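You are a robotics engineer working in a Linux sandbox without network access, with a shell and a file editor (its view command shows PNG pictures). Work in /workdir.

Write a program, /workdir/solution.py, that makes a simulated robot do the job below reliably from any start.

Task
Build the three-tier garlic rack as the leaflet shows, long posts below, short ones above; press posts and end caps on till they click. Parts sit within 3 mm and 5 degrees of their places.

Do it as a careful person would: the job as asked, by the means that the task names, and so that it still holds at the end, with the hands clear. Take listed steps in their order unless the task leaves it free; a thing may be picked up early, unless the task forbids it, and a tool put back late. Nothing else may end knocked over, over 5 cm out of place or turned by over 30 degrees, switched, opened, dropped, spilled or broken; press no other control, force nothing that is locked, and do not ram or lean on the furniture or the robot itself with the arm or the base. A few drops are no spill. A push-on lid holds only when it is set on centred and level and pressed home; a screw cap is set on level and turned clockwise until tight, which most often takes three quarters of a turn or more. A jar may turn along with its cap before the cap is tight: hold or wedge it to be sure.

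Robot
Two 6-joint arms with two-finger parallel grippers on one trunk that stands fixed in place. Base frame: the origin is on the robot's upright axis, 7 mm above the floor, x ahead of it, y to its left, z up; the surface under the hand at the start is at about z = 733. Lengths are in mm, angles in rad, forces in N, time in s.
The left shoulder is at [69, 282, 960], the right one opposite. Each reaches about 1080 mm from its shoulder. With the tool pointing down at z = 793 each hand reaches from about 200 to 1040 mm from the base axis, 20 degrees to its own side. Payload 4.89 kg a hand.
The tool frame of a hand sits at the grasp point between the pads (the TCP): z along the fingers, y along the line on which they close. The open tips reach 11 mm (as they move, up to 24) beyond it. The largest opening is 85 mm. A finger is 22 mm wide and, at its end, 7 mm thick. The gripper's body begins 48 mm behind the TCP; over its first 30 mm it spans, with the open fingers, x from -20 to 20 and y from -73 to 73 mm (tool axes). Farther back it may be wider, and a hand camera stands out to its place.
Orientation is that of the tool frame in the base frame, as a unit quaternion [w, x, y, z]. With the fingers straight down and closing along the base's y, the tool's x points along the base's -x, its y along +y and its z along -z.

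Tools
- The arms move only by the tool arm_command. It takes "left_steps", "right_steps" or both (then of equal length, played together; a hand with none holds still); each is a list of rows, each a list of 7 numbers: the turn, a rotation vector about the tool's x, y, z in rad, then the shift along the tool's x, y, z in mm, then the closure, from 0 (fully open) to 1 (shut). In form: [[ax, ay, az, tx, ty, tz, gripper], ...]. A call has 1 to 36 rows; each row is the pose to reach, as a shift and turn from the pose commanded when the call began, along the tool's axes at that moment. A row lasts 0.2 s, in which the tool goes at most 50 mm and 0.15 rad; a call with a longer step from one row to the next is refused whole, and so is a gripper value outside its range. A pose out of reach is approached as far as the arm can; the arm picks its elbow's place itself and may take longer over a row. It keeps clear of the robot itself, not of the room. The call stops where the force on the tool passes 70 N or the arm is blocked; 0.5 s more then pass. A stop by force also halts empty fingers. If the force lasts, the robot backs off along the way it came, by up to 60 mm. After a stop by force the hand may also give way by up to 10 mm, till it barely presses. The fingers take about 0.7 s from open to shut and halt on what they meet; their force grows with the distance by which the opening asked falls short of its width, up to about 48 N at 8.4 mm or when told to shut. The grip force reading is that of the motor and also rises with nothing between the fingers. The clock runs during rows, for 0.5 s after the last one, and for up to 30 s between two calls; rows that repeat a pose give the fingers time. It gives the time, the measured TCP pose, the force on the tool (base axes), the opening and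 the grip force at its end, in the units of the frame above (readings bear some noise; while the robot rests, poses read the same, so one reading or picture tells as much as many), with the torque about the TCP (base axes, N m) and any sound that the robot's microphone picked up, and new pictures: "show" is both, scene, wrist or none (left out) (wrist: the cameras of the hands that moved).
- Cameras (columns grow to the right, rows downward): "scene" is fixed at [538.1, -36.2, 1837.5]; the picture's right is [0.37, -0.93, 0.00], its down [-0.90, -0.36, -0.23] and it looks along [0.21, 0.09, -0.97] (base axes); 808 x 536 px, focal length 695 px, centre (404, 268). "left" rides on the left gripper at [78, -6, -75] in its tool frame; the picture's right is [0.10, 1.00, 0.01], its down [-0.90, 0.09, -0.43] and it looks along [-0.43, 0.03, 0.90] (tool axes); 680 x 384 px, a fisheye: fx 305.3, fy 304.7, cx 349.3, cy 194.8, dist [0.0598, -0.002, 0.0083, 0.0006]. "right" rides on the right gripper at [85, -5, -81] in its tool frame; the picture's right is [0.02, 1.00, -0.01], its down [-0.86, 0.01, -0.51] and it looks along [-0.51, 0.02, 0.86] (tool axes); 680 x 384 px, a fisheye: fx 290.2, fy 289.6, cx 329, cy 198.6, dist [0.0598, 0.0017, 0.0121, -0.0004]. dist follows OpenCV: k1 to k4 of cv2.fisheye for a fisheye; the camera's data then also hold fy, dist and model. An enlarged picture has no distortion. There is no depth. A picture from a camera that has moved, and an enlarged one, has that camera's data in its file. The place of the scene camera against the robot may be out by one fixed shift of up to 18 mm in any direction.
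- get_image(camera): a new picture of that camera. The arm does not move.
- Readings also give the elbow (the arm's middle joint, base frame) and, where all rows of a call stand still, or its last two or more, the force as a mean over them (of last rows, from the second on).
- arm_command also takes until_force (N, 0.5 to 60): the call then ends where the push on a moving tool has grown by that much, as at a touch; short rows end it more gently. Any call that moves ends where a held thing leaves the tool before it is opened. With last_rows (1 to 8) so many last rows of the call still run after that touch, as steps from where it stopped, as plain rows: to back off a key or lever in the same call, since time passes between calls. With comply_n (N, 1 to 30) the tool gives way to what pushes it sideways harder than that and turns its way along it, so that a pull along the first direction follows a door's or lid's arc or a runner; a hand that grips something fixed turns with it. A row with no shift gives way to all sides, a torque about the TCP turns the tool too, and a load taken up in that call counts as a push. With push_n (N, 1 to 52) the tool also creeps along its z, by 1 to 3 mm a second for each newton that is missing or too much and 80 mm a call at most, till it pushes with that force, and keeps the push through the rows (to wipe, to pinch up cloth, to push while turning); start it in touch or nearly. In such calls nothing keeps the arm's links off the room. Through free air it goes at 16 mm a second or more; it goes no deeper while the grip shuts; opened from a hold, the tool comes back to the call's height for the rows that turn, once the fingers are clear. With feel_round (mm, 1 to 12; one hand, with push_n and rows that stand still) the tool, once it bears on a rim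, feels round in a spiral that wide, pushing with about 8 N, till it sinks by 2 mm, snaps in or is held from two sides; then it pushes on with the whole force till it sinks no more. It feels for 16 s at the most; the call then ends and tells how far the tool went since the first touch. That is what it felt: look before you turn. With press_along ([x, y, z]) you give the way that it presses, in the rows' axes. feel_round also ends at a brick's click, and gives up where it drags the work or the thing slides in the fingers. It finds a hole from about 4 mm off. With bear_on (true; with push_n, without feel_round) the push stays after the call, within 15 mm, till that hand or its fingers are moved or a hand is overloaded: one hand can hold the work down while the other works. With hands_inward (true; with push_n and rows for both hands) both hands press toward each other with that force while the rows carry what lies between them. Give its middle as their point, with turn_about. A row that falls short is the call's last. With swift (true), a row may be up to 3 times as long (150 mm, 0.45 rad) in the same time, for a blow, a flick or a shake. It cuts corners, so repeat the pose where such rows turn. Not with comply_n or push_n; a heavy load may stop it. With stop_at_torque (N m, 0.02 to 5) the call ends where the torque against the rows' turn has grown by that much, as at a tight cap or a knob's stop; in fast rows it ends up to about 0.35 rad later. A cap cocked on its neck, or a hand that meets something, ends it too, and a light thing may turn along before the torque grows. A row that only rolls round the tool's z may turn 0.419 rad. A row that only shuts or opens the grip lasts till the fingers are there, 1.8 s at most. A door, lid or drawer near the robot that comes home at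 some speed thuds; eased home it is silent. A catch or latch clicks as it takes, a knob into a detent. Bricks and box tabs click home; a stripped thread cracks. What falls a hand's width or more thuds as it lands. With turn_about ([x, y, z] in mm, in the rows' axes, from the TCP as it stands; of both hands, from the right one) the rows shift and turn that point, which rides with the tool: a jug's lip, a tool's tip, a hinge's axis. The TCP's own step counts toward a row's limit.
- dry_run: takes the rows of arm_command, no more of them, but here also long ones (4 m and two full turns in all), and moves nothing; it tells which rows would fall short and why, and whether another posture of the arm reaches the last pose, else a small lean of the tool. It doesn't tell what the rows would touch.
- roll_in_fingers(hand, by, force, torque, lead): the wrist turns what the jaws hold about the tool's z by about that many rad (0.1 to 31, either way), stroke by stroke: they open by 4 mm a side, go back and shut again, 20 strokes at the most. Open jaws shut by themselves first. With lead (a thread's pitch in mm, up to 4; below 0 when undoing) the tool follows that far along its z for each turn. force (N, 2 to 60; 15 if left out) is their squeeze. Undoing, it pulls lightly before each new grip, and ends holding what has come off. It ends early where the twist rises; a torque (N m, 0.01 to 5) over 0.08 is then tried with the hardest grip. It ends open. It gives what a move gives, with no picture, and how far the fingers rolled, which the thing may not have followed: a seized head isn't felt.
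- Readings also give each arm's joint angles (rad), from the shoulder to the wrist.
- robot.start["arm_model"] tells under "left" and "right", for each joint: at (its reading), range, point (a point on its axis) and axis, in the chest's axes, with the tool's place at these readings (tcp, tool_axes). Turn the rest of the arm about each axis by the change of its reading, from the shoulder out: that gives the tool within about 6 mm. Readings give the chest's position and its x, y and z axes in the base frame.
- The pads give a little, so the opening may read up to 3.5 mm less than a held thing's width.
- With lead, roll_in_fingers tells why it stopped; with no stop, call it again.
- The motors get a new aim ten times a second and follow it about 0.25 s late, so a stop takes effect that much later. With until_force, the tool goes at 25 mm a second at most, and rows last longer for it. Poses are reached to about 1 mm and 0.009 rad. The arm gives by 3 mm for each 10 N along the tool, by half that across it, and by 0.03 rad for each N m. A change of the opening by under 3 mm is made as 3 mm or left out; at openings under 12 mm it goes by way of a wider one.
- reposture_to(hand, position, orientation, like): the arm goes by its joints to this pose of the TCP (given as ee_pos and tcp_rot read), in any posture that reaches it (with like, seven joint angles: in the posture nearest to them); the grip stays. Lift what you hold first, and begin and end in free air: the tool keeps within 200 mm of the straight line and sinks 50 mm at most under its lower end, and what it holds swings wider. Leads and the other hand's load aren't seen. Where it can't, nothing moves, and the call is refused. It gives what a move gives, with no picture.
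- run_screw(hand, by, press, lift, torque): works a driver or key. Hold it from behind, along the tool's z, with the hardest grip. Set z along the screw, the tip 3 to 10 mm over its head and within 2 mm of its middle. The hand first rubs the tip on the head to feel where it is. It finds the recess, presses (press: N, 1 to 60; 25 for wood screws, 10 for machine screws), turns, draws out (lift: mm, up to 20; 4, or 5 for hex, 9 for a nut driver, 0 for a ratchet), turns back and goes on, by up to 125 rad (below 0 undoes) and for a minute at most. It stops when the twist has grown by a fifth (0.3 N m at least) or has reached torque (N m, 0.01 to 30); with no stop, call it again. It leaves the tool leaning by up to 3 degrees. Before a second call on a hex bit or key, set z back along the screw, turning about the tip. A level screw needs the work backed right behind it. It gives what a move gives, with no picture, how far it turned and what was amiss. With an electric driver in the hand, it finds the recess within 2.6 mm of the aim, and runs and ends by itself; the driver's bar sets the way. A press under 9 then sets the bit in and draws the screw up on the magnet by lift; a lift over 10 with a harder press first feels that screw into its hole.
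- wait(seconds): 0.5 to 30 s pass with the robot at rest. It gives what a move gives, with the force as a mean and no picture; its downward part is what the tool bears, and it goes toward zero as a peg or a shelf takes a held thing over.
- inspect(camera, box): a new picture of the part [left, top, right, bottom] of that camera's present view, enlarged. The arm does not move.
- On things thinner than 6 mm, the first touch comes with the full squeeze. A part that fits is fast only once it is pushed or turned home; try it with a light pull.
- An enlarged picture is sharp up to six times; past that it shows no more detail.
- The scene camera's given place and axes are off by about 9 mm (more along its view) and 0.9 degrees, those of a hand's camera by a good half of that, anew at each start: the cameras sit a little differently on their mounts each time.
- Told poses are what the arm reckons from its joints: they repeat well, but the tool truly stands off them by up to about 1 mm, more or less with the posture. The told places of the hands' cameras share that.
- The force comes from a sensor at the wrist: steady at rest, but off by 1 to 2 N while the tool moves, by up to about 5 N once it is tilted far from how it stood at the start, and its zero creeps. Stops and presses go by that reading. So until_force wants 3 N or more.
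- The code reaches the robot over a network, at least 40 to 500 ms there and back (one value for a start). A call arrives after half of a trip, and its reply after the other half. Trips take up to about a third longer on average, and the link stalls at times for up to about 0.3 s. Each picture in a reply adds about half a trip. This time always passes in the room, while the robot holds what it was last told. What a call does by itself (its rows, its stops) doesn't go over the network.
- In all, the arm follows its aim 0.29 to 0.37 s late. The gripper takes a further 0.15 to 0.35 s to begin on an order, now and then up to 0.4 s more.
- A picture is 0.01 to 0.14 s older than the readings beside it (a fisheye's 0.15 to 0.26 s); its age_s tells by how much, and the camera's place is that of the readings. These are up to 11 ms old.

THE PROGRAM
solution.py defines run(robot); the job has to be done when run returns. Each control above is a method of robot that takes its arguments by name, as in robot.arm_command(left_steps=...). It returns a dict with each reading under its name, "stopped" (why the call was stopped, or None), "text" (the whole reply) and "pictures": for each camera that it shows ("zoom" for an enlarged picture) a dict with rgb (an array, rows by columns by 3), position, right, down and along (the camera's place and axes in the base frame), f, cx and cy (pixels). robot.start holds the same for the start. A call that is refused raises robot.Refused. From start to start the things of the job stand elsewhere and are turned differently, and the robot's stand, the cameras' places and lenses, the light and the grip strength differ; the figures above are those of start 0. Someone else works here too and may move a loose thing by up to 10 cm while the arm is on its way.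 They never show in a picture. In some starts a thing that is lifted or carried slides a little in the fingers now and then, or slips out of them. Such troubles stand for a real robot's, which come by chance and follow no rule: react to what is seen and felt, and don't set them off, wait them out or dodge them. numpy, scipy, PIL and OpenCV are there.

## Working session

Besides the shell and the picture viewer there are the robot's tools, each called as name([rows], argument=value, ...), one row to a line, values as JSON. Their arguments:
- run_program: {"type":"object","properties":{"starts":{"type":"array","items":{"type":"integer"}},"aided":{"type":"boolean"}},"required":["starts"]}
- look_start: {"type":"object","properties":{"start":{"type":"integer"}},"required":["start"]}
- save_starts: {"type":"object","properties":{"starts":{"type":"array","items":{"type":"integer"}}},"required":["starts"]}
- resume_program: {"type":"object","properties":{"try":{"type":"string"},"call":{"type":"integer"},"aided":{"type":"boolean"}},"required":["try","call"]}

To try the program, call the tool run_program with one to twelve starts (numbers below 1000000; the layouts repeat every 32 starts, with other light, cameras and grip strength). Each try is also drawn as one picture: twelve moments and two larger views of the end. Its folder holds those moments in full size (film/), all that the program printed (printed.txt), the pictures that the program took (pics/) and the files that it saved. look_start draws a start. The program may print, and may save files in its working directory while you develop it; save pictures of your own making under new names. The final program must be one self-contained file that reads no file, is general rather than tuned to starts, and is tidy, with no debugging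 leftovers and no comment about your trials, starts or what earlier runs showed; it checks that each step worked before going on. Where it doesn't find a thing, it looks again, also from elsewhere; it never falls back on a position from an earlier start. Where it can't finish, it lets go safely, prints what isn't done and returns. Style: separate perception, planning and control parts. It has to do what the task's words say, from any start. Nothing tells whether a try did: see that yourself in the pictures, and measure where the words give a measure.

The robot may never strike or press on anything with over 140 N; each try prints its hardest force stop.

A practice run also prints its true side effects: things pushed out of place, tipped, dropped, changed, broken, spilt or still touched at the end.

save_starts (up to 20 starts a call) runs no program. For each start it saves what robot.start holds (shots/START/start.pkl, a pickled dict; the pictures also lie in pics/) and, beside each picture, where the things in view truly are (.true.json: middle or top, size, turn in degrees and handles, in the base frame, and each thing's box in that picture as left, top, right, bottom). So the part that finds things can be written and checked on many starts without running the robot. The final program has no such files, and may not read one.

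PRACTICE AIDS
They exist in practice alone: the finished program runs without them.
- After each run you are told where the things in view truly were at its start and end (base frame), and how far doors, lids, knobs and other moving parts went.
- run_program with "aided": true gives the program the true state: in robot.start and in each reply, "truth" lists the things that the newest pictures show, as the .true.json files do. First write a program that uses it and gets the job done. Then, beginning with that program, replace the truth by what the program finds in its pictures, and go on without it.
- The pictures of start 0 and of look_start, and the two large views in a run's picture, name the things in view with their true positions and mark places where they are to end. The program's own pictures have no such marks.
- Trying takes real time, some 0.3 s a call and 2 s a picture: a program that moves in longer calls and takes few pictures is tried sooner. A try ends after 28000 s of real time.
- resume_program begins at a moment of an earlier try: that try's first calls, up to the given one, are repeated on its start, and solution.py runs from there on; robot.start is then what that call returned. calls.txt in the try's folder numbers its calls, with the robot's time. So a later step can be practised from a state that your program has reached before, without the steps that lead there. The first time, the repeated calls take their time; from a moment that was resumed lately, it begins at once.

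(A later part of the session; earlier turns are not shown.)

```bash
cd /workdir && cat src/f_control.py src/g_job.py
```

```text
# ======================================================================================
# Control: one arm
# ======================================================================================

FULL_OPENING = 85.0
ROW_SHIFT, ROW_TURN = 47.0, 0.14
TOUCH = 6.0


class Setback(Exception):
    """A step didn't go as planned; the table has to be looked at again."""


class Arm:
    def __init__(self, robot, side, corrections):
        self.robot, self.side, self.corrections = robot, side, corrections
        self.clicks = 0
        self._note(robot.start)
        self.opening = self.width
        self.held = self._hold = None
        self.lens = robot.start["pictures"][side]
        camera = pose_of(self.lens["position"], np.column_stack([self.lens[k] for k in ("right", "down", "along")]))
        self.kinematics = Kinematics(robot.start["arm_model"][side], np.array(robot.start["chest position"]),
                                     np.linalg.inv(self.pose) @ camera)

    def _note(self, reply):
        w, x, y, z = reply[f"{self.side}_tcp_rot"]
        self.pose = pose_of(reply[f"{self.side}_ee_pos"], Rotation.from_quat([x, y, z, w]).as_matrix())
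        self.width = reply[f"{self.side}_grip_width"]
        self.clicks += any(sound in str(reply.get("heard")) for sound in ("snap", "click"))

    def _send(self, poses, openings=None, **options):
        """Runs through the poses, one a row; returns why it was stopped, if it was."""
        openings = [self.opening] * len(poses) if openings is None else openings
        origin, rows, stopped = self.pose, [], None
        for count, (pose, self.opening) in enumerate(zip(poses, openings), 1):
            step = np.linalg.inv(origin) @ pose
            rows.append([*turn_vector(step[:3, :3]), *step[:3, 3], np.clip(1 - self.opening / FULL_OPENING, 0, 1)])
            if count == len(poses) or len(rows) == 36 or np.linalg.norm(rows[-1][:3]) > 2.7:
                reply = self.robot.arm_command(**{f"{self.side}_steps": np.array(rows).tolist()}, **options)
                self._note(reply)
                origin, rows, stopped = pose, [], reply["stopped"]
                if stopped:
                    break
        if self.held:
            self.held.pose = self.pose @ self._hold
            if self.width < max(self._held_width - 5, 1):
                thing, self.held = self.held, None
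                raise Setback(f"the {thing.name} slipped out of the fingers")
        return stopped

    def _leg(self, start, goal, bulge=(0, 0, 0)):
        """Poses that ease out of the start and into the goal, no farther apart than a row allows."""
        for count in range(1, 200):
            poses = self.kinematics.between(start, goal, (1 - np.cos(np.linspace(0, np.pi, count + 1))) / 2, bulge)
            steps = np.linalg.inv(poses[:-1]) @ poses[1:]
            sizes = np.maximum(np.linalg.norm(steps[:, :3, 3], axis=1) / ROW_SHIFT,
                               np.linalg.norm(turn_vector(steps[:, :3, :3]), axis=1) / ROW_TURN)
            if sizes.max() < 1 and sizes[-1] < 0.3:
                break
        return list(poses[1:])

    def _arrive(self, poses, openings=None):
        stopped = self._send(poses, openings)
        if stopped or np.linalg.norm(self.pose[:3, 3] - poses[-1][:3, 3]) > 5:
            raise Setback(f"the {self.side} hand didn't get there ({stopped or 'out of reach'})")

    def body(self):
        """Balls, in the tool frame, of the hand and what it holds."""
        centres, radii = self.kinematics.hand_balls(self.width)
        if self.held:
            more, sizes = self.held.balls()
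            return np.vstack([centres, placed(np.linalg.inv(self.pose), more)]), np.append(radii, sizes)
        return centres, radii

    def as_obstacle(self):
        return Balls(*self.kinematics.balls(self.pose, *self.body()))

    def travel(self, goal, obstacles, ground, opening=None, stay_above=False):
        """Goes up, across and down to the goal; the fingers take the new opening once they are up."""
        route = find_route(self.kinematics, self.pose, goal, self.body(), obstacles, ground)
        if route is None:
            raise Setback(f"there is no clear way for the {self.side} hand")
        up, across, down = (self._leg(*leg) for leg in route)
        rest = across if stay_above else across + down
        rest += [rest[-1]] * 2
        self._arrive(up + rest, [self.opening] * len(up) + [opening or self.opening] * len(rest))

    def go(self, goal):
        """A short, straight move."""
        self._arrive(self._leg(self.pose, goal) + [goal])

    def feel_to(self, goal, force=TOUCH):
        """Moves slowly toward the goal till it is there or has pushed with the force; returns whether it pushed."""
        count = int(np.clip(np.linalg.norm(goal[:3, 3] - self.pose[:3, 3]) / 4.5, 1, 34)) + 1
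        poses = self.kinematics.between(self.pose, goal, np.arange(1, count + 1) / count)
        return bool(self._send([*poses, goal], until_force=force))

    def press(self, force):
        """Presses straight down and eases off again."""
        goal = shifted(self.pose, -(3 + force / 1.4) * UP)
        if not self.feel_to(goal, force):
            self._send([shifted(self.pose, (self.pose[2, 3] - goal[2, 3]) * UP)])

    def take(self, thing, grasp):
        """Shuts the fingers; returns whether they hold something as wide as the thing."""
        self._send([self.pose] * 2, [0.0] * 2)
        if not max(grasp.width - 3.5, 1.5) < self.width < grasp.width + 3.5:
            self.let_go(grasp.opening)
            return False
        thing.pose = self.pose @ np.linalg.inv(grasp.pose)
        self.held, self._held_width = thing, self.width
        self.note_hold()
        return True

    def note_hold(self):
        self._hold = np.linalg.inv(self.pose) @ self.held.pose

    def let_go(self, opening):
        self.held = None
        self._send([self.pose] * 2, [opening] * 2)

    def look(self, points):
        """An enlarged view, by the hand's camera, that takes in the points."""
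        local = placed(np.linalg.inv(self.pose @ self.kinematics.camera), points)
        angle = angle_between(local, UP)[:, None]
        angle = angle * (1 + self.lens["dist"][0] * angle ** 2)
        pixels = [self.lens["cx"], self.lens["cy"]] + self.lens["f"] * angle * unit(local[:, :2])
        rows, columns = self.lens["rgb"].shape[:2]
        low, high = np.array([0.15 * columns, 0]), np.array([0.85 * columns, rows])
        box = [*np.clip(pixels.min(0) - 10, low, high - 60), *np.clip(pixels.max(0) + 10, low + 60, high)]
        picture = self.robot.inspect(camera=self.side, box=[int(edge) for edge in box])["pictures"]["zoom"]
        fingers = Thing("fingers", self.pose[:3, 3], self.pose[:3, :3], shape=finger_shape(round(self.width), 1))
        return View(self.side, picture, self.corrections[self.side], [fingers])


# ======================================================================================
# Control: the job
# ======================================================================================

PRESS_FORCES = (28.0, 40.0, 52.0)
MOST_SETBACKS, MOST_CARRIES = 5, 70

# Camera place, aim (both from the middle of the things, y toward the arm's own side) and heading in degrees.
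SURVEY = (((-160, 130, 440), (-100, 130, 25), 0), ((-175, 100, 245), (0, 0, 25), -30),
          ((15, 0, 325), (0, 0, 25), -165))
FURTHER_SURVEYS = ((((-60, 330, 420), (0, 200, 0), -100), ((-20, 60, 480), (130, 100, 0), -150)),
                   (((-330, 200, 330), (-150, 60, 0), -30), ((-250, 300, 450), (100, 300, 100), 0)))


class Job:
    def __init__(self, robot):
        self.robot = robot
        self.corrections = {camera: np.zeros(6) for camera in ("scene", *SIDES)}
        self.arms = {side: Arm(robot, side, self.corrections) for side in SIDES}
        self.world = None

    @property
    def ground(self):
        return self.world.ground if self.world else TABLE_GUESS + 20

    def obstacles(self, arm):
        things = solids(self.world.things, self.ground) if self.world else []
        return things + [other.as_obstacle() for other in self.arms.values() if other is not arm]

    def travel(self, arm, goal, **options):
        arm.travel(goal, self.obstacles(arm), self.ground, **options)

    def park(self, but=None):
        for arm in self.arms.values():
            goal = park_pose(arm.kinematics)
            if arm is not but and not np.allclose(arm.pose, goal, atol=10):
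                self.travel(arm, goal)

    def scene_view(self):
        self.park()
        rows, columns = self.robot.start["pictures"]["scene"]["rgb"].shape[:2]
        picture = self.robot.inspect(camera="scene", box=[0, 0, columns, rows])["pictures"]["zoom"]
        return View("scene", picture, self.corrections["scene"], [arm.as_obstacle() for arm in self.arms.values()])

    def hand_views(self, middle, stations):
        views = []
        for arm in self.arms.values():
            self.park(but=arm)
            mirror = np.array([1, np.sign(arm.kinematics.base[1]), 1])
            for eye, aim, heading in stations:
                pose = viewing_pose(arm.kinematics, middle + eye * mirror, middle + aim * mirror,
                                    np.radians(heading) * mirror[1], self.obstacles(arm), self.ground)
                if pose is not None:
                    self.travel(arm, pose, opening=FULL_OPENING)
                    views.append(arm.look(placed(pose @ arm.kinematics.camera, np.c_[225 * CORNERS, [300] * 4])))
        return views

    def first_survey(self):
        """Finds the things, reads the leaflet and calibrates the cameras; looks from more places if it has to."""
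        views = [self.scene_view()]
        baskets = [basket.position for basket in first_baskets(views[0], TABLE_GUESS).values()]
        middle = min(baskets, key=lambda place: abs(place[1]), default=np.array([*WORK_AREA.mean(0), TABLE_GUESS]))
        for stations in (SURVEY, *FURTHER_SURVEYS):
            views += self.hand_views(middle, stations)
            self.world = first_world(views, self.corrections)
            if self.world and not missing(self.world):
                return
        unseen = ", ".join(missing(self.world)) if self.world else "a basket or the leaflet"
        self.world = None
        raise Setback(f"not found: {unseen}")

    def survey(self):
        views = [self.scene_view()]
        for stations in (SURVEY, *FURTHER_SURVEYS):
            views += self.hand_views(self.world.rack.base.position, stations)
            take_stock(self.world, views)
            if not missing(self.world):
                break

    def pick(self, arm, carry):
        world, thing = self.world, carry.thing
        self.travel(arm, carry.pick, opening=carry.grasp.opening, stay_above=True)
        expected = thing.copy()
        view = arm.look(thing.surroundings(55))
        if not refit(thing, [view], world.things, ON_TABLE, 10, 0.4):
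            raise Setback(f"the {thing.name} isn't where it was")
        self.check_neighbours(view, thing)
        goal = expected.move_onto(thing) @ carry.pick
        if np.abs(goal - carry.pick).max() > 2:
            arm.go(shifted(goal, (arm.pose[2, 3] - goal[2, 3]) * UP))
        if arm.feel_to(goal):
            if arm.pose[2, 3] > goal[2, 3] + 3:
                raise Setback(f"the fingers met something on the way to the {thing.name}")
            arm.go(shifted(arm.pose, 2 * UP))
        world.loose.remove(thing)
        if not arm.take(thing, carry.grasp):
            raise Setback(f"the fingers didn't close on the {thing.name}")

    def check_neighbours(self, view, thing):
        for other in self.world.loose:
            near = np.linalg.norm(other.middle - thing.middle) < thing.reach + other.reach + 60
            if other is not thing and near and is_gone(other, view, [thing, *self.world.things]):
                raise Setback(f"the {other.name} isn't where it was")

    def aim(self, arm, carry):
        """Looks at the held thing and at the rack; returns the tool pose at which the thing is in its place."""
        world, held, goal = self.world, arm.held, carry.goal
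        on_rack = bool(world.rack.built) and goal in world.rack.places
        place = held.move_onto(goal) @ arm.pose if carry.place is None else carry.place
        watched = world.rack.top() if on_rack else []
        self.travel(arm, sighting_pose(arm.kinematics, place, goal, arm.body(), watched, self.obstacles(arm)))
        view = arm.look(held.surroundings(6))
        refit(held, [view], [], FREE, 12, 0.45)
        arm.note_hold()
        if on_rack:
            view = arm.look(goal.surroundings(70) if goal.kind in PARTS else
                            np.vstack([member.surroundings(10) for member in watched]))
            bias = sight_rack(world, [view], [held])
            if bias is None:
                raise Setback("the rack isn't where it was")
            goal = goal.copy()
            goal.position = placed(bias, goal.position[None])[0]
        return held.move_onto(goal) @ arm.pose

    def set_on_pegs(self, arm, carry):
        for _ in range(3):
            seated = self.aim(arm, carry)
            arm.go(shifted(seated, (arm.pose[2, 3] - seated[2, 3]) * UP))
            arm.go(shifted(seated, (PEG_HEIGHT + 5) * UP))
            arm.feel_to(shifted(seated, -10 * UP))
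            if abs(arm.pose[2, 3] - seated[2, 3]) < PEG_HEIGHT / 2:
                return
            carry.place = None
        raise Setback(f"the {carry.thing.name} doesn't go onto its place")

    def press_home(self, arm, clicks):
        for force in PRESS_FORCES:
            if arm.clicks == clicks:
                arm.press(force)
        return arm.clicks > clicks

    def carry_out(self, carry):
        world, arm = self.world, self.arms[carry.side]
        self.park(but=arm)
        origin = carry.thing.copy()
        self.pick(arm, carry)
        try:
            if world.rack.built and carry.goal in world.rack.places:
                clicks = arm.clicks
                self.set_on_pegs(arm, carry)
                if carry.thing.kind in PARTS and not self.press_home(arm, clicks):
                    print("no click")
            else:
                arm.feel_to(shifted(self.aim(arm, carry), -10 * UP))
        except Setback:
            if arm.held:
                self.travel(arm, shifted(carry.pick, 25 * UP))
                arm.feel_to(shifted(carry.pick, -10 * UP))
                arm.let_go(carry.grasp.opening)
                world.loose.append(origin)
            raise
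        arm.let_go(carry.grasp.opening)
        (world.rack.built if carry.goal in world.rack.places else world.loose).append(carry.goal)

    def build(self):
        world = self.world
        planner = Planner({side: arm.kinematics for side, arm in self.arms.items()}, world)
        if not world.rack:
            world.rack = planner.choose_site()
            base = next(thing for thing in world.loose if thing.name == world.rack.base.name)
            if np.allclose(base.pose, world.rack.base.pose):
                world.loose.remove(base)
                world.rack.built.append(world.rack.base)
        side = None
        for _ in range(MOST_CARRIES):
            if not world.rack.open_places():
                break
            carry = planner.next_carry(side)
            if carry is None:
                break
            self.carry_out(carry)
            side = carry.side

    def run(self):
        for _ in range(MOST_SETBACKS):
            try:
                if self.world:
                    self.survey()
                else:
                    self.first_survey()
                self.build()
                break
            except Setback as setback:
                print(f"Looking again: {setback}.")
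        self.park()
        print([place.name for place in self.world.rack.places if place not in self.world.rack.built])


def run(robot):
    Job(robot).run()
```

```bash
cd /workdir && cat src/e_plan.py
```

```text
# ======================================================================================
# Planning: reach, clearance, grasps and routes
# ======================================================================================

PAD_HALF, TIP_OPEN = 11.0, 11.0
TIP_GAP = 3.0  # left between the fingertips and whatever a part rests on
HEADROOM = 115.0  # a travelling hand stays this far above the table, and so above any loose thing
SIGHTING_HEIGHT = 32.0
PARK = np.array([480.0, 520.0, 1080.0])
DOWNWARD = np.diag([-1.0, 1.0, -1.0])


class Kinematics:
    """An arm with its elbow up, as the robot's own model describes it."""

    def __init__(self, model, chest, camera):
        points, axes = np.array(model["point"]) + chest, np.array(model["axis"])
        self.base, self.camera = points[0], camera
        self.upper, self.fore = np.linalg.norm(np.cross(points[[3, 4]] - points[[1, 3]], axes[1]), axis=1)
        self.offset = (points[5] - points[0]) @ axes[1]
        self.neck = abs((points[6] - points[5]) @ axes[5])
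        self.hand = (model["tcp"] + chest - points[5]) @ model["tool_axes"][2]

    def _wrist(self, position, pointing):
        """The wrist's middle, the pitch axis, the neck's direction and the forearm's end."""
        wrist = position - self.hand * pointing
        x, y, _ = np.moveaxis(wrist - self.base, -1, 0)
        pan = np.arctan2(y, x) - np.arcsin(self.offset / np.maximum(np.hypot(x, y), 200))
        pitch = np.stack([-np.sin(pan), np.cos(pan), 0 * pan], -1)
        neck = unit(np.cross(pointing, pitch))
        return wrist, pitch, neck, wrist - self.neck * neck - self.offset * pitch

    def slack(self, position, pointing):
        """How much farther the arm could stretch."""
        return self.upper + self.fore - np.linalg.norm(self._wrist(position, pointing)[3] - self.base, axis=-1)

    def roll(self, pose):
        neck = self._wrist(pose[..., :3, 3], pose[..., :3, 2])[2]
        return np.arctan2(np.sum(neck * pose[..., :3, 1], -1), -np.sum(neck * pose[..., :3, 0], -1))

    def strain(self, pose):
        """Zero for easy poses, about one at the limits of the arm and infinite beyond them."""
        position, pointing = pose[..., :3, 3], pose[..., :3, 2]
        sideways = np.abs(np.sum(self._wrist(position, pointing)[1] * pointing, -1))
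        slack = self.slack(position, pointing)
        shares = np.clip([(25 - slack) / 21, (slack - 450) / 80, (np.abs(self.roll(pose)) - 2.6) / 0.42,
                          (sideways - 0.6) / 0.28], 0, None)
        return np.where(shares.max(0) > 1, np.inf, np.sum(shares ** 2, axis=0))

    def between(self, start, goal, shares, bulge=(0, 0, 0)):
        """Poses on a bowed line along which the last joint turns evenly, and so stays in its range."""
        shares = shares[:, None]
        mixed = start + shares[..., None] * (goal - start)
        position, pointing = mixed[:, :3, 3] + 4 * shares * (1 - shares) * bulge, unit(mixed[:, :3, 2])
        roll = self.roll(start) + shares * (self.roll(goal) - self.roll(start))
        neck = self._wrist(position, pointing)[2]
        x = -neck * np.cos(roll) - np.cross(pointing, neck) * np.sin(roll)
        return pose_of(position, np.stack([x, np.cross(pointing, x), pointing], -1))

    def hand_balls(self, opening):
        """Centres (in the tool frame) and radii of balls that fill the gripper and its camera."""
        half, drop = opening / 2, finger_drop(opening)
        finger = [(x, half + 3.75, z + drop, 4.2) for x in (-7.5, 0, 7.5) for z in (7.5, -2, -12)]
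        finger += [(x, half + 9, z + drop, 7.5) for x in (-5, 5) for z in (-12, -22)]
        finger += [(x, half + y, -36 + drop, 13.5) for x in (-7, 7) for y in (12, 22)]
        finger += [(0, 42 + half / 4, z, 23) for z in (-58, -85)]
        balls = np.array([*finger, *(np.array(finger) * [1, -1, 1, 1]), (*self.camera[:3, 3], 27), (60, 0, -112, 24),
                          (-52, 0, -115, 30), *((0, 0, z, 46) for z in (-100, -135, -175, -215, -255))])
        return balls[:, :3], balls[:, 3]

    def balls(self, pose, centres, radii):
        """Balls given in the tool frame, joined by those of wrist and forearm, in the base frame."""
        wrist, pitch, neck, end = self._wrist(pose[..., :3, 3], pose[..., :3, 2])
        span = np.linalg.norm(end - self.base, axis=-1, keepdims=True)
        way, along = (end - self.base) / span, (span ** 2 + self.upper ** 2 - self.fore ** 2) / (2 * span)
        elbow = self.base + along * way + np.sqrt(np.maximum(self.upper ** 2 - along ** 2, 0)) * np.cross(way, pitch)
        links = [wrist - length * neck for length in (50, 115)]
        links += [end + share * self.offset * pitch for share in (-0.15, 0.25, 0.6)]
        links += [end + share * (elbow - end) for share in np.arange(1, 9) / 8]
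        return np.concatenate([placed(pose, centres), np.stack(links, -2)], -2), np.append(radii, [54.0] * len(links))


def clearance(centres, radii, obstacles, most=30.0):
    """Least gap between each set of balls (..., balls, 3) and the obstacles."""
    points, radii = centres.reshape(-1, 3), np.broadcast_to(radii, centres.shape[:-1]).ravel()
    gaps = np.full(len(points), float(most))
    for obstacle in obstacles:
        near = np.sum((points - obstacle.middle) ** 2, axis=1) < (obstacle.reach + radii + most) ** 2
        if near.any():
            gaps[near] = np.minimum(gaps[near], obstacle.distance(points[near]) - radii[near])
    return gaps.reshape(centres.shape[:-1]).min(-1)


def solids(things, ground):
    """The things as obstacles. What overhangs is filled in down to the table, so it's always safe to rise."""
    filled = list(things)
    for thing in things:
        depth = (thing.position[2] - ground) / thing.scale
        if thing.kind == "basket" and depth > 20:
            box = [-PITCH_X / 2, -PITCH_Y / 2, -depth], [PITCH_X / 2, PITCH_Y / 2, 0]
            filled.append(Thing("filling", thing.position, thing.axes, thing.scale, shape=Shape(boxes=[box])))
    return filled


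def lean_cost(lean):
    """What a leaning grasp costs; one is as much as carrying a thing once more."""
    return np.abs(lean / np.radians(45)) ** 3 + 0.05 * np.abs(lean)


@dataclass
class Grasp:
    pose: np.ndarray  # of the tool, in the thing's frame
    width: float
    opening: float
    cost: float


def pinch(point, pointing, closing, depth, width, spare, cost, aside=0.0):
    """The grasp that has a point of a thing between the pads, this deep from their tips."""
    axes = np.column_stack([np.cross(closing, pointing), closing, pointing])
    position = point - axes @ [aside, 0, TIP_OPEN + finger_drop(width) - depth]
    return Grasp(pose_of(position, axes), width, min(width + spare, 85.0), cost)


def basket_grasps(basket):
    """Pinches of a wall, with the hand leaning along it."""
    grasps = []
    for out, half, play, cost in (([0, 1, 0], PITCH_Y / 2, 35, 0.0), ([1, 0, 0], PITCH_X / 2, 18, 0.15)):
        out, along = np.array(out), np.cross(out, UP)
        for lean in np.radians(np.arange(-50, 51, 10)):
            height = FLOOR_TOP + 5 + 17 * np.cos(lean) + PAD_HALF * abs(np.sin(lean))
            grasps += [pinch(basket.scale * (half * out + shift * along) + height * UP,
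                             np.sin(lean) * along - np.cos(lean) * UP, flip * out, 17, 2 * WALL_HALF * basket.scale,
                             22, cost + abs(shift) / 150 + lean_cost(lean))
                       for shift in (-play, 0, play) for flip in (-1, 1)]
    return grasps


def part_grasps(part):
    """Pinches across a post or cap, at various angles to its axis; a short one that lies also by its ends."""
    length, lying = part.scale * part.shape.high[2], abs(part.axis[2]) < 0.9
    angles = range(0, 51, 10) if part.upright else range(40, 141, 10) if lying else (130, 140)
    grasps = []
    for angle in np.radians(sorted({sign * angle for angle in angles for sign in (-1, 1)})):
        across, along = abs(np.sin(angle)), abs(np.cos(angle))
        if part.upright:
            depth, cost = 7.0 if part.kind == "cap" else 19.5, lean_cost(angle)
        else:
            depth, cost = (part.radius - TIP_GAP - PAD_HALF * along) / across, 0.3 * along
        height = max(TIP_GAP + depth * along + PAD_HALF * across, part.body_height - (20 if lying else 14))
        grasps.append(pinch((height if part.axis[2] > -0.9 else length - height) * UP,
                            [np.sin(angle), 0, -np.cos(angle)], [0, 1, 0], depth, 2 * part.radius, 16, cost))
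    if lying and part.kind == "short post":
        grasps += [pinch(length / 2 * UP, turn([skew, 0, 0]) @ yawed(lean)[:, 0], flip * turn([skew, 0, 0]) @ UP,
                         4.5, length, 20, 2 + abs(skew), 6.5 * flip * np.sign(-lean))
                   for lean in np.radians([-50, -25, 0, 25, 50]) for skew in (-0.2, 0, 0.2) for flip in (-1, 1)]
    return grasps


def grasps_of(thing):
    return basket_grasps(thing) if thing.kind == "basket" else part_grasps(thing)


def grasp_options(arm, thing, grasps, obstacles, ground):
    """For each grasp, the best tool pose among those that the thing's symmetry allows, and its cost."""
    spins = np.linspace(0, 2 * np.pi, 2 if thing.kind == "basket" else 24, endpoint=False)
    poses = thing.pose @ pose_of([0, 0, 0], yawed(spins)) @ np.array([grasp.pose for grasp in grasps])[:, None]
    lift = max(40, ground + HEADROOM + 10 - thing.position[2])
    costs = np.maximum(arm.strain(poses), arm.strain(shifted(poses, lift * UP))) + 0.02 * np.abs(arm.roll(poses))
    costs += 3 * np.clip(poses[..., 2, 2] + 0.6, 0, None)
    reached = np.isfinite(costs)
    if obstacles and reached.any():
        hands = {opening: arm.hand_balls(opening) for opening in {grasp.opening for grasp in grasps}}
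        own = np.array([hands[grasp.opening][0] for grasp in grasps])[np.nonzero(reached)[0]]
        centres, radii = arm.balls(poses[reached], own, hands[grasps[0].opening][1])
        gaps = clearance(centres, radii, obstacles, 14)
        free = (gaps > 1) & (clearance(centres, radii, [thing], 2) > 1)
        free &= np.all(centres[..., 2] - 1.2 * radii > ground + 0.5, axis=-1)
        costs[reached] += np.where(free, (1 - gaps / 14) ** 2, np.inf)
    best = np.arange(len(grasps)), costs.argmin(1)
    return poses[best], costs[best]


def find_route(arm, start, goal, body, obstacles, ground):
    """Three legs (from, to, bulge): straight up, across in the clear and straight down. None if there are none."""
    def clear(poses, margin):
        centres, radii = arm.balls(poses, *body)
        high = np.all(centres[..., 2] - radii > ground + HEADROOM - 16 + margin, axis=-1)
        return high & (clearance(centres, radii, obstacles, margin + 1) > margin)

    def landings(end, margin):
        column = shifted(end, np.outer(np.arange(0, 400, 8), UP))
        column = column[:1 + np.cumprod(np.isfinite(arm.strain(column[1:]))).sum()]
        return column[clear(column, margin)]

    inward = unit((arm.base - (start[:3, 3] + goal[:3, 3]) / 2) * [1, 1, 0])
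    aside = unit(np.cross(goal[:3, 3] - start[:3, 3], UP))
    bulges = [length * way + rise * UP for way in (inward, aside, -aside) for length in (0, 60, 130, 220)
              for rise in (0, 25, 70) if length or way is inward]
    for margin in (16, 7, 2):
        ends, choices = [landings(end, margin) for end in (start, goal)], {}
        for level in np.arange(ground, ground + 700, 32) if all(map(len, ends)) else ():
            up, down = (column[np.argmin(np.abs(column[:, 2, 3] - level))] for column in ends)
            span = np.linalg.norm(up[:3, 3] - down[:3, 3])
            for index, bulge in enumerate(bulges):
                choices[up[2, 3] + down[2, 3] + np.hypot(span, 2.5 * np.linalg.norm(bulge)), index] = up, down, bulge
        for _, (up, down, bulge) in sorted(choices.items(), key=lambda choice: choice[0]):
            poses = arm.between(up, down, np.linspace(0, 1, 42)[1:-1], bulge)
            if np.isfinite(arm.strain(poses)).all() and clear(poses[2::5], margin).all() and clear(poses, margin).all():
                return [(start, up, 0 * UP), (up, down, bulge), (down, goal, 0 * UP)]
    return None


def park_pose(arm):
    return pose_of(PARK * [1, np.sign(arm.base[1]), 1], DOWNWARD)


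def viewing_pose(arm, eye, aim, heading, obstacles, ground):
    """A tool pose whose camera, facing the heading, looks at the aim from as near to the eye as the arm gets."""
    inward = unit((arm.base - eye) * [1, 1, 0])
    shifts = np.array([pull * inward + rise * UP for pull in range(0, 400, 15) for rise in range(0, 250, 30)])
    along = unit(aim - eye - shifts)
    right = unit(np.cross(yawed(heading)[:, 0], along))
    poses = pose_of(eye + shifts, np.stack([right, np.cross(along, right), along], -1)) @ np.linalg.inv(arm.camera)
    centres, radii = arm.balls(poses, *arm.hand_balls(85))
    good = (arm.strain(poses) < 0.6) & (clearance(centres, radii, obstacles) > 25)
    good &= np.all(centres[..., 2] - radii > ground + HEADROOM + 20, axis=-1)
    return poses[good][np.argmin(np.linalg.norm(shifts[good], axis=1))] if good.any() else None


def sighting_pose(arm, place, goal, body, watched, obstacles):
    """A tool pose a little above the place, and aside if need be, that shows the watched things past the held one."""
    ring = yawed(np.radians(np.arange(0, 360, 30)))[:, :, 0]
    shifts = SIGHTING_HEIGHT * UP + np.vstack([0 * UP, 40 * ring, 80 * ring, 130 * ring])
    poses = shifted(place, shifts)
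    if not watched or goal.kind != "basket":
        return poses[0]
    good = np.isfinite(arm.strain(poses)) & (clearance(*arm.balls(poses, *body), obstacles) > 10)
    scores = np.full(len(poses), -np.inf)
    for i in np.flatnonzero(good):
        camera = poses[i] @ arm.camera
        blockers = [Thing(goal.kind, goal.position + shifts[i], goal.axes, goal.scale),
                    Thing("fingers", poses[i][:3, 3], poses[i][:3, :3], shape=finger_shape(4, 1))]
        shares = []
        for thing in watched:
            points = thing.to_world(thing.shape.edges(thing.to_own(camera[:3, 3]))[0])
            local = placed(np.linalg.inv(camera), points)
            seen = np.all(np.abs(local[:, :2]) < [0.95, 0.7] * local[:, 2:], axis=1)
            shares.append(np.mean(seen & np.all([b.first_hit(camera[:3, 3], points) > 1 for b in blockers], axis=0)))
        scores[i] = shares[0] + np.mean(shares[1:]) - np.linalg.norm(shifts[i]) / 500 - 0.3 * arm.strain(poses[i])
    return poses[np.argmax(scores)]


# ======================================================================================
# Planning: where to build and what to carry next
# ======================================================================================

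DETOUR = 1.6  # cost of setting a thing down on the way
SITE_GAP = 25.0  # kept free round the place of the bottom basket


@dataclass
class Carry:
    """One hand takes a thing and puts it where the goal is."""
    side: str
    thing: Thing
    goal: Thing
    grasp: Grasp
    pick: np.ndarray
    place: np.ndarray
    cost: float


def cost_of(carry):
    return carry.cost if carry else np.inf


class Planner:
    def __init__(self, arms, world):
        self.arms, self.world = arms, world
        self._options = {}

    def _carry(self, thing, goal, standing):
        """The best way to carry a thing to a goal among the standing things, or None."""
        grasps, best = grasps_of(thing), None
        others = tuple(other for other in standing if other is not thing)
        for side, arm in self.arms.items():
            ends = []
            for end in (thing, goal):
                key = side, end, round(thing.axis[2]), others
                if key not in self._options:
                    obstacles = solids(others, self.world.ground)
                    self._options[key] = grasp_options(arm, end, grasps, obstacles, self.world.ground)
                if not np.isfinite(self._options[key][1]).any():
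                    break
                ends.append(self._options[key])
            else:
                (picks, pick_costs), (places, place_costs) = ends
                costs = pick_costs + place_costs + [grasp.cost for grasp in grasps]
                i = np.argmin(costs)
                if costs[i] < cost_of(best):
                    best = Carry(side, thing, goal, grasps[i], picks[i], places[i], costs[i])
        return best

    def _reach_costs(self, things):
        """For each thing and arm, the cost of the least lean with which the arm gets over the thing."""
        points = np.array([thing.to_world(thing.shape.high * UP) + 25 * UP for thing in things])
        points[:, 2] = np.maximum(points[:, 2], self.world.ground + HEADROOM + 60)
        leans, costs = np.radians(np.arange(0, 51, 5))[:, None, None], []
        for arm in self.arms.values():
            pointing = np.sin(leans) * unit((points - arm.base) * [1, 1, 0]) - np.cos(leans) * UP
            costs.append(np.where(arm.slack(points, pointing) > 18, lean_cost(leans[..., 0]), 20.0).min(0))
        return np.transpose(costs)

    def _in_the_way(self, site):
        return [thing for thing in self.world.loose
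                if thing.name != site.name and clearance(*thing.balls(), [site]) < SITE_GAP]

    def choose_site(self):
        """The rack, laid out where the bottom basket stands unless a place in easier reach is worth the moving."""
        world = self.world
        baskets = [next(thing for thing in world.loose if thing.colour == colour) for colour in world.order]
        picks = {kind: self._reach_costs([thing for thing in world.loose if thing.kind == kind]) for kind in PARTS}

        def rough_cost(rack):
            total = 0.0
            for step in rack.steps[1::2]:
                seats = self._reach_costs(step)
                costs = np.minimum(np.maximum(picks[step[0].kind][:, None], seats).min(2), seats.min(1) + DETOUR)
                total += costs[linear_sum_assignment(costs)].sum()
            return total

        racks = [(0.0, Rack(baskets[0], world.order))]
        for spot in level_grid([[600, -200], [1000, 201]], world.ground, 25).reshape(-1, 3):
            for yaw in np.radians(np.arange(0, 180, 30)):
                site = Thing("basket", spot, yawed(yaw), world.scale, world.order[0])
                if world.inset(site.balls()[0]).min() > 15 and clearance(
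                        *site.balls(), solids([*baskets[1:], world.leaflet], world.ground), 60) > 50:
                    racks.append((DETOUR + len(self._in_the_way(site)), Rack(site, world.order)))
        best, least = racks[0][1], np.inf
        for cost, rack in sorted(((cost + rough_cost(rack), rack) for cost, rack in racks), key=lambda pair: pair[0]):
            if cost >= least:
                break
            for basket in baskets[rack is racks[0][1]:]:
                standing = [*rack.built_before(basket), *baskets[1:], world.leaflet]
                cost += min(cost_of(self._carry(basket, rack.step_of(basket)[0], standing)), 20.0)
            if cost < least:
                best, least = rack, cost
        return best

    def _later(self, thing):
        """What will stand on the table when it is this thing's turn."""
        built = self.world.rack.built_before(thing)
        used = {place.name for place in built} - {thing.name}
        return [*built, *(other for other in self.world.loose if other.name not in used), self.world.leaflet]

    def _free_places(self, thing, postures):
        """Places on the table for a thing in the given postures: roomy, handy ones first, and well spread."""
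        world = self.world
        others = solids([other for other in [*world.things, world.rack.base] if other is not thing], world.ground)
        spots = level_grid(WORK_AREA, 0, 15).reshape(-1, 3)
        spots, places = spots[world.inset(spots) > 5], []
        for posture in postures:
            centres, radii = posture.balls()
            gaps = clearance(centres + spots[:, None], radii, others, 55)
            good = (gaps > SITE_GAP + 5) & (world.inset(centres + spots[:, None]).min(1) > 5)
            copies = [Thing(thing.kind, posture.position + spot, posture.axes, thing.scale, thing.colour)
                      for spot in spots[good]]
            if copies:
                reach = np.sort(self._reach_costs(copies), axis=1)
                costs = reach[:, 0] + 0.2 * np.minimum(reach[:, 1], 1.5) - gaps[good] / 60
                costs += np.linalg.norm((spots[good] - thing.middle)[:, :2], axis=1) / 1500
                places += [(cost, posture, copy) for cost, copy in zip(costs, copies)]
        chosen = []
        for _, posture, place in sorted(places, key=lambda entry: entry[0]):
            if all(posture is not other or np.linalg.norm(place.position - near.position) > 40 for other, near in chosen):
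                chosen.append((posture, place))
                if len(chosen) == 24:
                    break
        return [place for _, place in chosen]

    def _set_aside(self, thing, seats):
        """A carry to a free place from which the thing can go to one of the seats, or at least be stood up."""
        world = self.world
        later = [other for other in self._later(thing) if other is not thing]
        yaws = np.radians(np.arange(0, 180, 30)) if thing.kind == "basket" else [0.0]
        standing = [Thing(thing.kind, world.ground * UP, yawed(yaw), thing.scale) for yaw in yaws]
        choices = []
        for rank, place in enumerate(self._free_places(thing, standing)):
            carry = self._carry(thing, place, world.things)
            if carry:
                onward = min(cost_of(self._carry(place, seat, later)) for seat in seats)
                choices.append((carry.cost + 0.02 * rank + (onward if thing.upright else min(onward, 10)), carry))
        if not choices and not thing.upright and thing.kind != "basket":
            lying = [lying_part(thing.kind, [0, 0], heading, world.ground, thing.scale)
                     for heading in np.radians([135, 180, 225])]
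            for rank, place in enumerate(self._free_places(thing, lying)):
                carry = self._carry(thing, place, world.things)
                stood = Thing(thing.kind, [*place.middle[:2], world.ground], scale=thing.scale)
                others = [other for other in world.things if other is not thing]
                choices.append((cost_of(carry) + 0.02 * rank + cost_of(self._carry(place, stood, others)), carry))
        cost, carry = min(choices, key=lambda choice: choice[0], default=(np.inf, None))
        return (carry, cost) if np.isfinite(cost) else (None, np.inf)

    def _boxed_in(self):
        """The parts that no hand could take once the rack has grown beside them."""
        return [thing for thing in self.world.loose
                if thing.kind in PARTS and not self._carry(thing, thing, self._later(thing))]

    def next_carry(self, last_side):
        """What to do next, or None if no way is found."""
        world, self._options = self.world, {}
        seats = world.rack.open_places()
        hindrances = [] if world.rack.built else self._in_the_way(world.rack.base)
        for thing in hindrances or (self._boxed_in() if world.rack.built else []):
            carry = self._set_aside(thing, world.rack.step_of(thing))[0]
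            if carry:
                return carry
        things = [thing for thing in world.loose if thing.name == seats[0].name]
        if hindrances or not things:
            return None
        carries = [[self._carry(thing, seat, world.things) for seat in seats] for thing in things]
        costs = np.array([[cost_of(carry) for carry in row] for row in carries])
        pairs = list(zip(*linear_sum_assignment(np.minimum(costs, 4.0))))
        hardness = self._reach_costs(seats).min(1)
        pairs.sort(key=lambda pair: (costs[pair] > 2.5, -hardness[pair[1]]
                                     - 0.1 * (getattr(carries[pair[0]][pair[1]], "side", None) == last_side)))
        for row, column in pairs:
            direct = carries[row][column]
            detour, cost = self._set_aside(things[row], [seats[column]]) if cost_of(direct) > 2.5 else (None, np.inf)
            if direct or detour:
                return detour if cost + 1 < cost_of(direct) else direct
        return None
```

```bash
cd /workdir && cat src/b_fit.py src/d_world.py
```

```text
# ======================================================================================
# Perception: pictures, and fitting the shapes to their edges
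# ======================================================================================

HUES = {"green": (135, 32, 0.36), "yellow": (46, 17, 0.55), "red": (0, 22, 0.6)}  # middle, spread, saturation
TINTS = {"green": (-0.8, 1.0, -0.2), "yellow": (0.2, 0.8, -1.0), "red": (0.9, -1.0, -0.2)}

# How far a fit may shift (x, y, z), turn (about them) and grow a thing, as standard deviations.
ON_TABLE = np.array([30, 30, 1e-3, 1e-6, 1e-6, 0.3, 1e-7])
ANY_SIZE = np.array([30, 30, 1e-3, 1e-6, 1e-6, 0.3, 0.1])
ABOUT_LEVEL = np.array([30, 30, 1.0, 0.004, 0.004, 0.3, 1e-7])
FREE = np.array([15, 15, 15, 0.2, 0.2, 0.2, 1e-7])


class View:
    """An undistorted picture with the pose of its camera; the columns of axes are right, down and along."""

    def __init__(self, camera, picture, correction, blockers=()):
        self.camera, self.blockers = camera, list(blockers)
        self.rgb = np.asarray(picture["rgb"], np.float32)
        self.size = np.array(self.rgb.shape[1::-1])
        self.f = picture["f"]
        self.centre = np.array([picture["cx"], picture["cy"]]) - 0.5
        self.eye = np.array(picture["position"], float)
        self.axes = turn(turn_vector(np.column_stack([picture[k] for k in ("right", "down", "along")])))
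        self.shift(correction)
        self._channels = {}
        self._balance()

    def _balance(self):
        """Makes the prevailing grey neutral."""
        pixels = self.rgb[::6, ::6].reshape(-1, 3)
        grey = pixels[(pixels.min(1) > 0.72 * pixels.max(1)) & (pixels.min(1) > 45) & (pixels.max(1) < 245)]
        if len(grey) > 100:
            self.rgb = self.rgb / np.median(grey / grey.mean(1, keepdims=True), axis=0)

    def shift(self, step):
        """Shifts and turns the camera along and about its own axes."""
        self.eye = self.eye + self.axes @ step[:3]
        self.axes = self.axes @ turn(step[3:])

    def project(self, points):
        local = (np.asarray(points) - self.eye) @ self.axes
        return self.centre + self.f * local[..., :2] / np.maximum(local[..., 2:], 1e-3)

    def rays(self, pixels):
        flat = (np.asarray(pixels, float) - self.centre) / self.f
        return np.concatenate([flat, np.ones_like(flat[..., :1])], axis=-1) @ self.axes.T

    def on_level(self, pixels, z):
        rays = self.rays(pixels)
        return self.eye + rays * (z - self.eye[2]) / np.minimum(rays[..., 2:], -1e-3)

    def frames(self, pixels, border=3):
        return np.all((pixels > border) & (pixels < self.size - 1 - border), axis=-1)

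    def pixels_per_mm(self, point):
        return self.f / max((point - self.eye) @ self.axes[:, 2], 30.0)

    def may_overlap(self, thing, other):
        a, b = thing.middle - self.eye, other.middle - self.eye
        far_a, far_b = np.sqrt(a @ a), np.sqrt(b @ b)
        return a @ b > far_a * far_b * np.cos(min(1.5 * (thing.reach / far_a + other.reach / far_b), np.pi))

    def may_show(self, thing):
        return self.frames(self.project(thing.middle), -2 * thing.reach * self.pixels_per_mm(thing.middle))

    def hidden(self, points, things):
        """Which points lie behind one of the things or behind the robot."""
        hidden = np.zeros(len(points), bool)
        for thing in [*things, *self.blockers]:
            hidden |= thing.first_hit(self.eye, points) < 0.998
        return hidden

    def mask(self, colour):
        hsv = cv2.cvtColor(cv2.GaussianBlur(self.rgb, (0, 0), 0.8), cv2.COLOR_RGB2HSV)
        middle, spread, saturation = HUES[colour]
        off_hue = np.abs((hsv[..., 0] - middle + 180) % 360 - 180)
        return ((off_hue < spread) & (hsv[..., 1] > saturation) & (hsv[..., 2] > 22)).astype(np.uint8)

    def channel(self, colour, slot=0):
        """A picture in which things of this colour are bright; with a slot width, their filled silhouette."""
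        if (colour, slot) not in self._channels:
            if colour == "white":
                image = self.rgb.min(2)
            elif slot:
                disc = cv2.getStructuringElement(cv2.MORPH_ELLIPSE, (slot, slot))
                image = 100 * cv2.morphologyEx(self.mask(colour), cv2.MORPH_CLOSE, disc).astype(np.float32)
            else:
                image = self.rgb @ np.float32(TINTS[colour])
            self._channels[colour, slot] = cv2.GaussianBlur(image, (0, 0), 0.8)
        return self._channels[colour, slot]


def sample(image, pixels):
    """Values of a picture at an array (rows, columns, 2) of places."""
    pixels = np.asarray(pixels, np.float32)
    return cv2.remap(image, pixels[..., 0], pixels[..., 1], cv2.INTER_LINEAR, borderMode=cv2.BORDER_REPLICATE)


class Outline:
    """The edges of a thing that a view should show: points, their pixels and the way to the darker side."""

    def __init__(self, thing, view, others=()):
        self.thing, self.view = thing, view
        eye = thing.to_own(view.eye)
        points, tangents, off_face = thing.shape.edges(eye)
        rays = points - eye
        across = unit(np.cross(tangents, rays))
        hit, plus, minus = np.split(
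            thing.shape.first_hit(eye, np.vstack([rays, rays + 0.25 * across, rays - 0.25 * across])), 3)
        sign = np.isinf(plus).astype(float) - np.isinf(minus)
        if thing.colour == "white" and thing.axis[2] > 0.7:
            lit_rim = (sign == 0) & (rays[:, 2] < -0.25 * np.linalg.norm(rays, axis=1))
            sign[lit_rim] = np.sign(np.sum(across * off_face, axis=1))[lit_rim]
        keep = (sign != 0) & ((1 - hit) * np.linalg.norm(rays, axis=1) < 1.0)
        self.possible = max(keep.sum(), 1)
        world, across = thing.to_world(points), (across * sign[:, None]) @ thing.axes.T
        keep &= view.frames(view.project(world))
        others = [other for other in others if other is not thing and view.may_overlap(thing, other)]
        keep[keep] = ~view.hidden(world[keep], others)
        for other in others:
            if other.colour == thing.colour:
                keep[keep] = np.isinf(other.first_hit(view.eye, world[keep] + across[keep]))
        self.flank = ((np.abs(tangents[:, 2]) > 0.99) & (points[:, 2] < thing.shape.high[2] - PEG_HEIGHT))[keep]
        self.points = world[keep]
        self.pixels = view.project(self.points)
        along = unit(view.project(self.points + 0.1 * tangents[keep] @ thing.axes.T) - self.pixels)
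        normals = along[:, ::-1] * [1, -1]
        outward = view.project(self.points + 0.1 * across[keep]) - self.pixels
        self.normals = normals * np.sign(np.sum(normals * outward, axis=1, keepdims=True))
        self.zoom = view.pixels_per_mm(thing.middle)

    def __len__(self):
        return len(self.points)

    def _image(self, rough):
        slot = 4 * int(min(self.zoom, 5) * 2.5) + 5 if rough and self.thing.kind == "basket" else 0
        return self.view.channel(self.thing.colour, slot)

    def best_shift(self, reach_mm):
        """The shift in pixels that lays the outline on the picture's edges best, and how well (0 to 1)."""
        step = max(1.0, reach_mm * self.zoom / 14)
        grid = np.arange(-np.ceil(reach_mm * self.zoom / step), np.ceil(reach_mm * self.zoom / step) + 1) * step
        shifts = np.stack(np.meshgrid(grid, grid), -1).reshape(-1, 2)
        places, image = self.pixels + shifts[:, None], self._image(True)
        gap = max(1.5, step) * self.normals
        scores = np.clip((sample(image, places - gap) - sample(image, places + gap)) / 30, -0.3, 1).mean(1)
        best = np.argmax(scores - 0.05 * np.linalg.norm(shifts, axis=1) / grid[-1])
        return shifts[best], scores[best]

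    def offsets(self, reach, shift=(0, 0), rough=False):
        """How far along its normal each point's edge lies, in pixels, and how distinct it is (0 to 1)."""
        start = self.normals @ np.asarray(shift, float)
        steps = np.arange(-np.ceil(reach) - 1.5, np.ceil(reach) + 1.6, 0.5)
        places = (self.pixels + shift)[:, None] + steps[:, None] * self.normals[:, None]
        beside = (self.normals[:, ::-1] * [1, -1])[:, None] * np.clip(0.3 * self.zoom, 0.7, 2.0)
        profile = sum(sample(self._image(rough), places + k * beside) for k in (-1, 0, 1)) / 3
        fall = profile[:, :-4] - profile[:, 4:]
        before, here, after, steps = fall[:, :-2], fall[:, 1:-1], fall[:, 2:], steps[3:-3]
        peaks = np.where((here >= before) & (here > after), here, 0)
        pick = np.arange(len(self)), np.argmax(peaks / (1 + (steps / reach) ** 2), axis=1)
        bend = np.minimum(before[pick] - 2 * here[pick] + after[pick], -1e-6)
        fine = np.clip(0.25 * (before[pick] - after[pick]) / bend, -0.25, 0.25)
        return start + steps[pick[1]] + fine, np.clip((peaks[pick] - 2.5) / 10, 0, 1)

    def support(self):
        """Share of the outline that lies on an edge of the picture; ends tell more than flanks do."""
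        if len(self) < 8:
            return 0.0
        near = max(1.0, 0.5 * self.zoom)
        offsets, distinct = self.offsets(near + 1)
        return np.average((np.abs(offsets) < near) * np.minimum(3 * distinct, 1), weights=1 - 0.7 * self.flank)

    def gradients(self):
        """How each point's pixel moves along its normal as the point moves in space."""
        local = (self.points - self.view.eye) @ self.view.axes
        depth = local[:, 2:]
        inward = -np.sum(self.normals * local[:, :2], axis=1, keepdims=True) / depth
        return (self.view.f / depth * np.hstack([self.normals, inward])) @ self.view.axes.T


class Adjustment:
    """Least-squares fit of the poses of things to the edges in views.

    With rigid, the things move as one with the first of them. With calibrate, the cameras' mounts,
    the table's height and the kit's scale are fitted too.
    """

    def __init__(self, things, views, freedom, others=(), rigid=False, calibrate=False):
        self.things, self.views, self.calibrate = things, views, calibrate
        self.others = [*things, *(other for other in others if other not in things)]
        self.leader = {thing: things[0] if rigid else thing for thing in things}
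        spreads = {leader: freedom for leader in self.leader.values()}
        if calibrate:
            spreads["world"] = [20, 0.1]
            for view in views:
                fixed = view.camera == "scene"
                spreads[view] = [0.01] * 3 + [1e-5] * 3 if fixed else [0.35] * 3 + [0.0008] * 3
                spreads[view.camera] = [15] * 3 + [0.015] * 3 if fixed else [4] * 3 + [0.008] * 3
        ends = np.cumsum([len(spread) for spread in spreads.values()])
        self.slots = {key: np.arange(end - len(spreads[key]), end) for key, end in zip(spreads, ends)}
        self.spread = np.concatenate(list(spreads.values()))
        self.total = np.zeros(len(self.spread))

    def change(self, key):
        return self.total[self.slots[key]]

    def run(self, search_mm):
        """Fits from coarse to fine, beginning with a search of this width round the present poses."""
        if search_mm > 0:
            self.step(3.0, search_mm, True)
        if search_mm > 4:
            self.step(3.0, search_mm / 3, True)
            self.step(2.0, 0, True)
        for reach_mm in (1.5, 1.0, 0.6):
            self.step(reach_mm, 0, False)
        return self

    def step(self, reach_mm, search_mm, rough):
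        normal, right = np.zeros((len(self.total),) * 2), np.zeros(len(self.total))
        blocks = [self._block(thing, view, reach_mm, search_mm, rough)
                  for view in self.views for thing in self.things if view.may_show(thing)]
        blocks = [block for block in blocks if block]
        step = np.zeros(len(self.total))
        for widen in (1e3, 3, 1.5, 1, 1):
            normal[:], right[:] = np.diag(self.spread ** -2.0), -self.total / self.spread ** 2
            for slots, jacobian, offsets, weights, tolerance in blocks:
                misfit = (offsets - jacobian @ step[slots]) / (tolerance * widen)
                weighted = jacobian.T * (weights / (1 + misfit ** 2) ** 2)
                normal[np.ix_(slots, slots)] += weighted @ jacobian
                right[slots] += weighted @ offsets
            step = self.spread * np.linalg.solve(normal * np.outer(self.spread, self.spread), right * self.spread)
        self._apply(step)

    def _block(self, thing, view, reach_mm, search_mm, rough):
        outline = Outline(thing, view, self.others)
        if len(outline) < max(12, 0.1 * outline.possible):
            return None
        shift = outline.best_shift(search_mm)[0] if search_mm else (0, 0)
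        reach = max(reach_mm * outline.zoom, 1.2 + reach_mm)
        offsets, distinct = outline.offsets(reach, shift, rough)
        slope = outline.gradients()
        leader = self.leader[thing]
        growth = np.sum(slope * (outline.points - thing.position), axis=1, keepdims=True)
        keys, columns = [leader], [slope, np.cross(outline.points - leader.middle, slope), growth]
        if self.calibrate:
            camera = -np.hstack([slope @ view.axes, np.cross(outline.points - view.eye, slope) @ view.axes])
            keys += ["world", view, view.camera]
            columns += [slope[:, 2:], growth, camera, camera]
        return np.concatenate([self.slots[key] for key in keys]), np.hstack(columns), offsets, distinct, 0.5 * reach

    def _apply(self, step):
        self.total += step
        pivots = {thing: leader.middle for thing, leader in self.leader.items()}
        for thing, pivot in pivots.items():
            move = step[self.slots[self.leader[thing]]]
            thing.axes = turn(move[3:6]) @ thing.axes
            thing.position = pivot + move[:3] + turn(move[3:6]) @ (thing.position - pivot)
            thing.scale *= 1 + move[6]
            if self.calibrate:
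                rise, growth = step[self.slots["world"]]
                thing.position = thing.position + rise * UP
                thing.scale *= 1 + growth
        if self.calibrate:
            for view in self.views:
                view.shift(step[self.slots[view]] + step[self.slots[view.camera]])


def support(thing, views, others=()):
    """Share of a thing's visible outline that the views bear out, and how many whole outlines they show."""
    outlines = [Outline(thing, view, others) for view in views]
    shown = np.array([len(outline) / outline.possible * (len(outline) >= 8) for outline in outlines])
    return shown @ [outline.support() for outline in outlines] / max(shown.sum(), 1e-6), shown.sum()



# ======================================================================================
# Perception: keeping track of the world
# ======================================================================================

TABLE_GUESS = 738.0  # only where the fit of the table's height begins


def calibrate(things, views, corrections, searches, others=()):
    """Fits things on the table together with its height, their scale and the cameras' mounts."""
    adjustment = Adjustment(things, views, ON_TABLE, others, calibrate=True)
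    for search_mm in searches:
        adjustment.run(search_mm)
    for camera in {view.camera for view in views}:
        corrections[camera] = corrections[camera] + adjustment.change(camera)


def refit(thing, views, others, freedom, search_mm, least_support=0.5):
    """Moves a thing to where the views show it, close to where it was; False if they don't."""
    others = [other for other in others if other is not thing]
    best, best_support = None, least_support
    for search in (2, search_mm):
        seen = thing.copy()
        Adjustment([seen], views, freedom, others).run(search)
        borne, shown = support(seen, views, others)
        if borne > best_support and shown > 0.25:
            best, best_support = seen, borne
        if best_support > 0.75:
            break
    if best:
        thing.pose = best.pose
    return best is not None


def is_gone(thing, view, others):
    """Whether the view shows the place of a thing well, and nothing there."""
    outline = Outline(thing, view, others)
    return len(outline) > max(0.7 * outline.possible, 12) and outline.best_shift(3)[1] < 0.15


def sight_rack(world, views, held=()):
    """Updates the rack's place. Returns the small shift and tilt with which these views see it besides, or None."""
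    top = world.rack.top()
    seen = [place.copy() for place in top]
    others = [thing for thing in [*world.things, *held] if thing not in top]
    Adjustment(seen, views, ON_TABLE, others, rigid=True).run(6)
    Adjustment(seen, views, ABOUT_LEVEL, others, rigid=True).run(0)
    borne, shown = support(seen[0], views, seen + others)
    if borne < 0.6 or shown < 0.12:
        return None
    world.rack.follow(top[0], seen[0])
    return seen[0].pose @ np.linalg.inv(top[0].pose)


def missing(world):
    """How many of each of the kit's things are unaccounted for."""
    kit = {**{f"{colour} basket": 1 for colour in COLOURS}, **dict.fromkeys(PARTS, 4)}
    counts = {name: count - sum(thing.name == name for thing in world.things) for name, count in kit.items()}
    return {name: count for name, count in counts.items() if count > 0}


def take_stock(world, views):
    """Confirms the known things and searches for the others: on the table, in the baskets and on the rack."""
    rack = world.rack
    if rack and rack.built and sight_rack(world, views) is None:
        top = rack.top()[0]
        seen = find_basket(views, top.colour, [top.position[2]], world.scale, [world.leaflet])
        if seen:
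            rack.follow(top, seen)
    world.loose = [thing for thing in world.loose if refit(thing, views, world.things, ON_TABLE, 6)]
    seats = rack.open_places() if rack else []
    for colour in COLOURS:
        if f"{colour} basket" in missing(world):
            heights = [world.ground, *(seat.position[2] for seat in seats if seat.colour == colour)]
            basket = find_basket(views, colour, heights, world.scale, world.things)
            world.loose += [basket] if basket else []
    for seat in seats:
        part = seat.copy()
        if seat.name in missing(world) and refit(part, views, world.things, FREE, 8, 0.65):
            world.loose.append(part)
    levels = [(world.ground, WORK_AREA)]
    levels += [(thing.position[2] + FLOOR_TOP * world.scale, thing.position[:2] + [[-110], [110]])
               for thing in world.things if thing.kind == "basket"]
    for level, area in levels:
        wanted = {name: count for name, count in missing(world).items() if name in PARTS}
        if wanted:
            world.loose += find_parts(views, level, world.scale, wanted, world.things, area)


def first_world(views, corrections):
    """The world as the first views show it, or None if a basket or the leaflet can't be made out."""
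    baskets = {}
    for view in views:
        if len(baskets) < len(COLOURS):
            baskets = {**first_baskets(view, TABLE_GUESS), **baskets}
    baskets = list(baskets.values())
    if len(baskets) < len(COLOURS):
        return None
    scale = np.median([basket.scale for basket in baskets])
    for basket in baskets:
        basket.scale = scale
    calibrate(baskets, views, corrections, (55, 5))
    readings = (read_leaflet(view, baskets[0].position[2], baskets) for view in views)
    reading = next((reading for reading in readings if reading), None)
    if not reading or min(support(basket, views, baskets)[0] for basket in baskets) < 0.7:
        return None
    world = World(baskets[0].position[2], baskets[0].scale, *reading, list(baskets))
    take_stock(world, views)
    resting = [thing for thing in world.loose if thing.upright and abs(thing.position[2] - world.ground) < 1]
    calibrate(resting, views, corrections, (0,), world.things)
    world.ground, world.scale = resting[0].position[2], resting[0].scale
    world.outline = ConvexHull(np.vstack([thing.balls()[0][:, :2] for thing in world.loose])).equations
    return world
```

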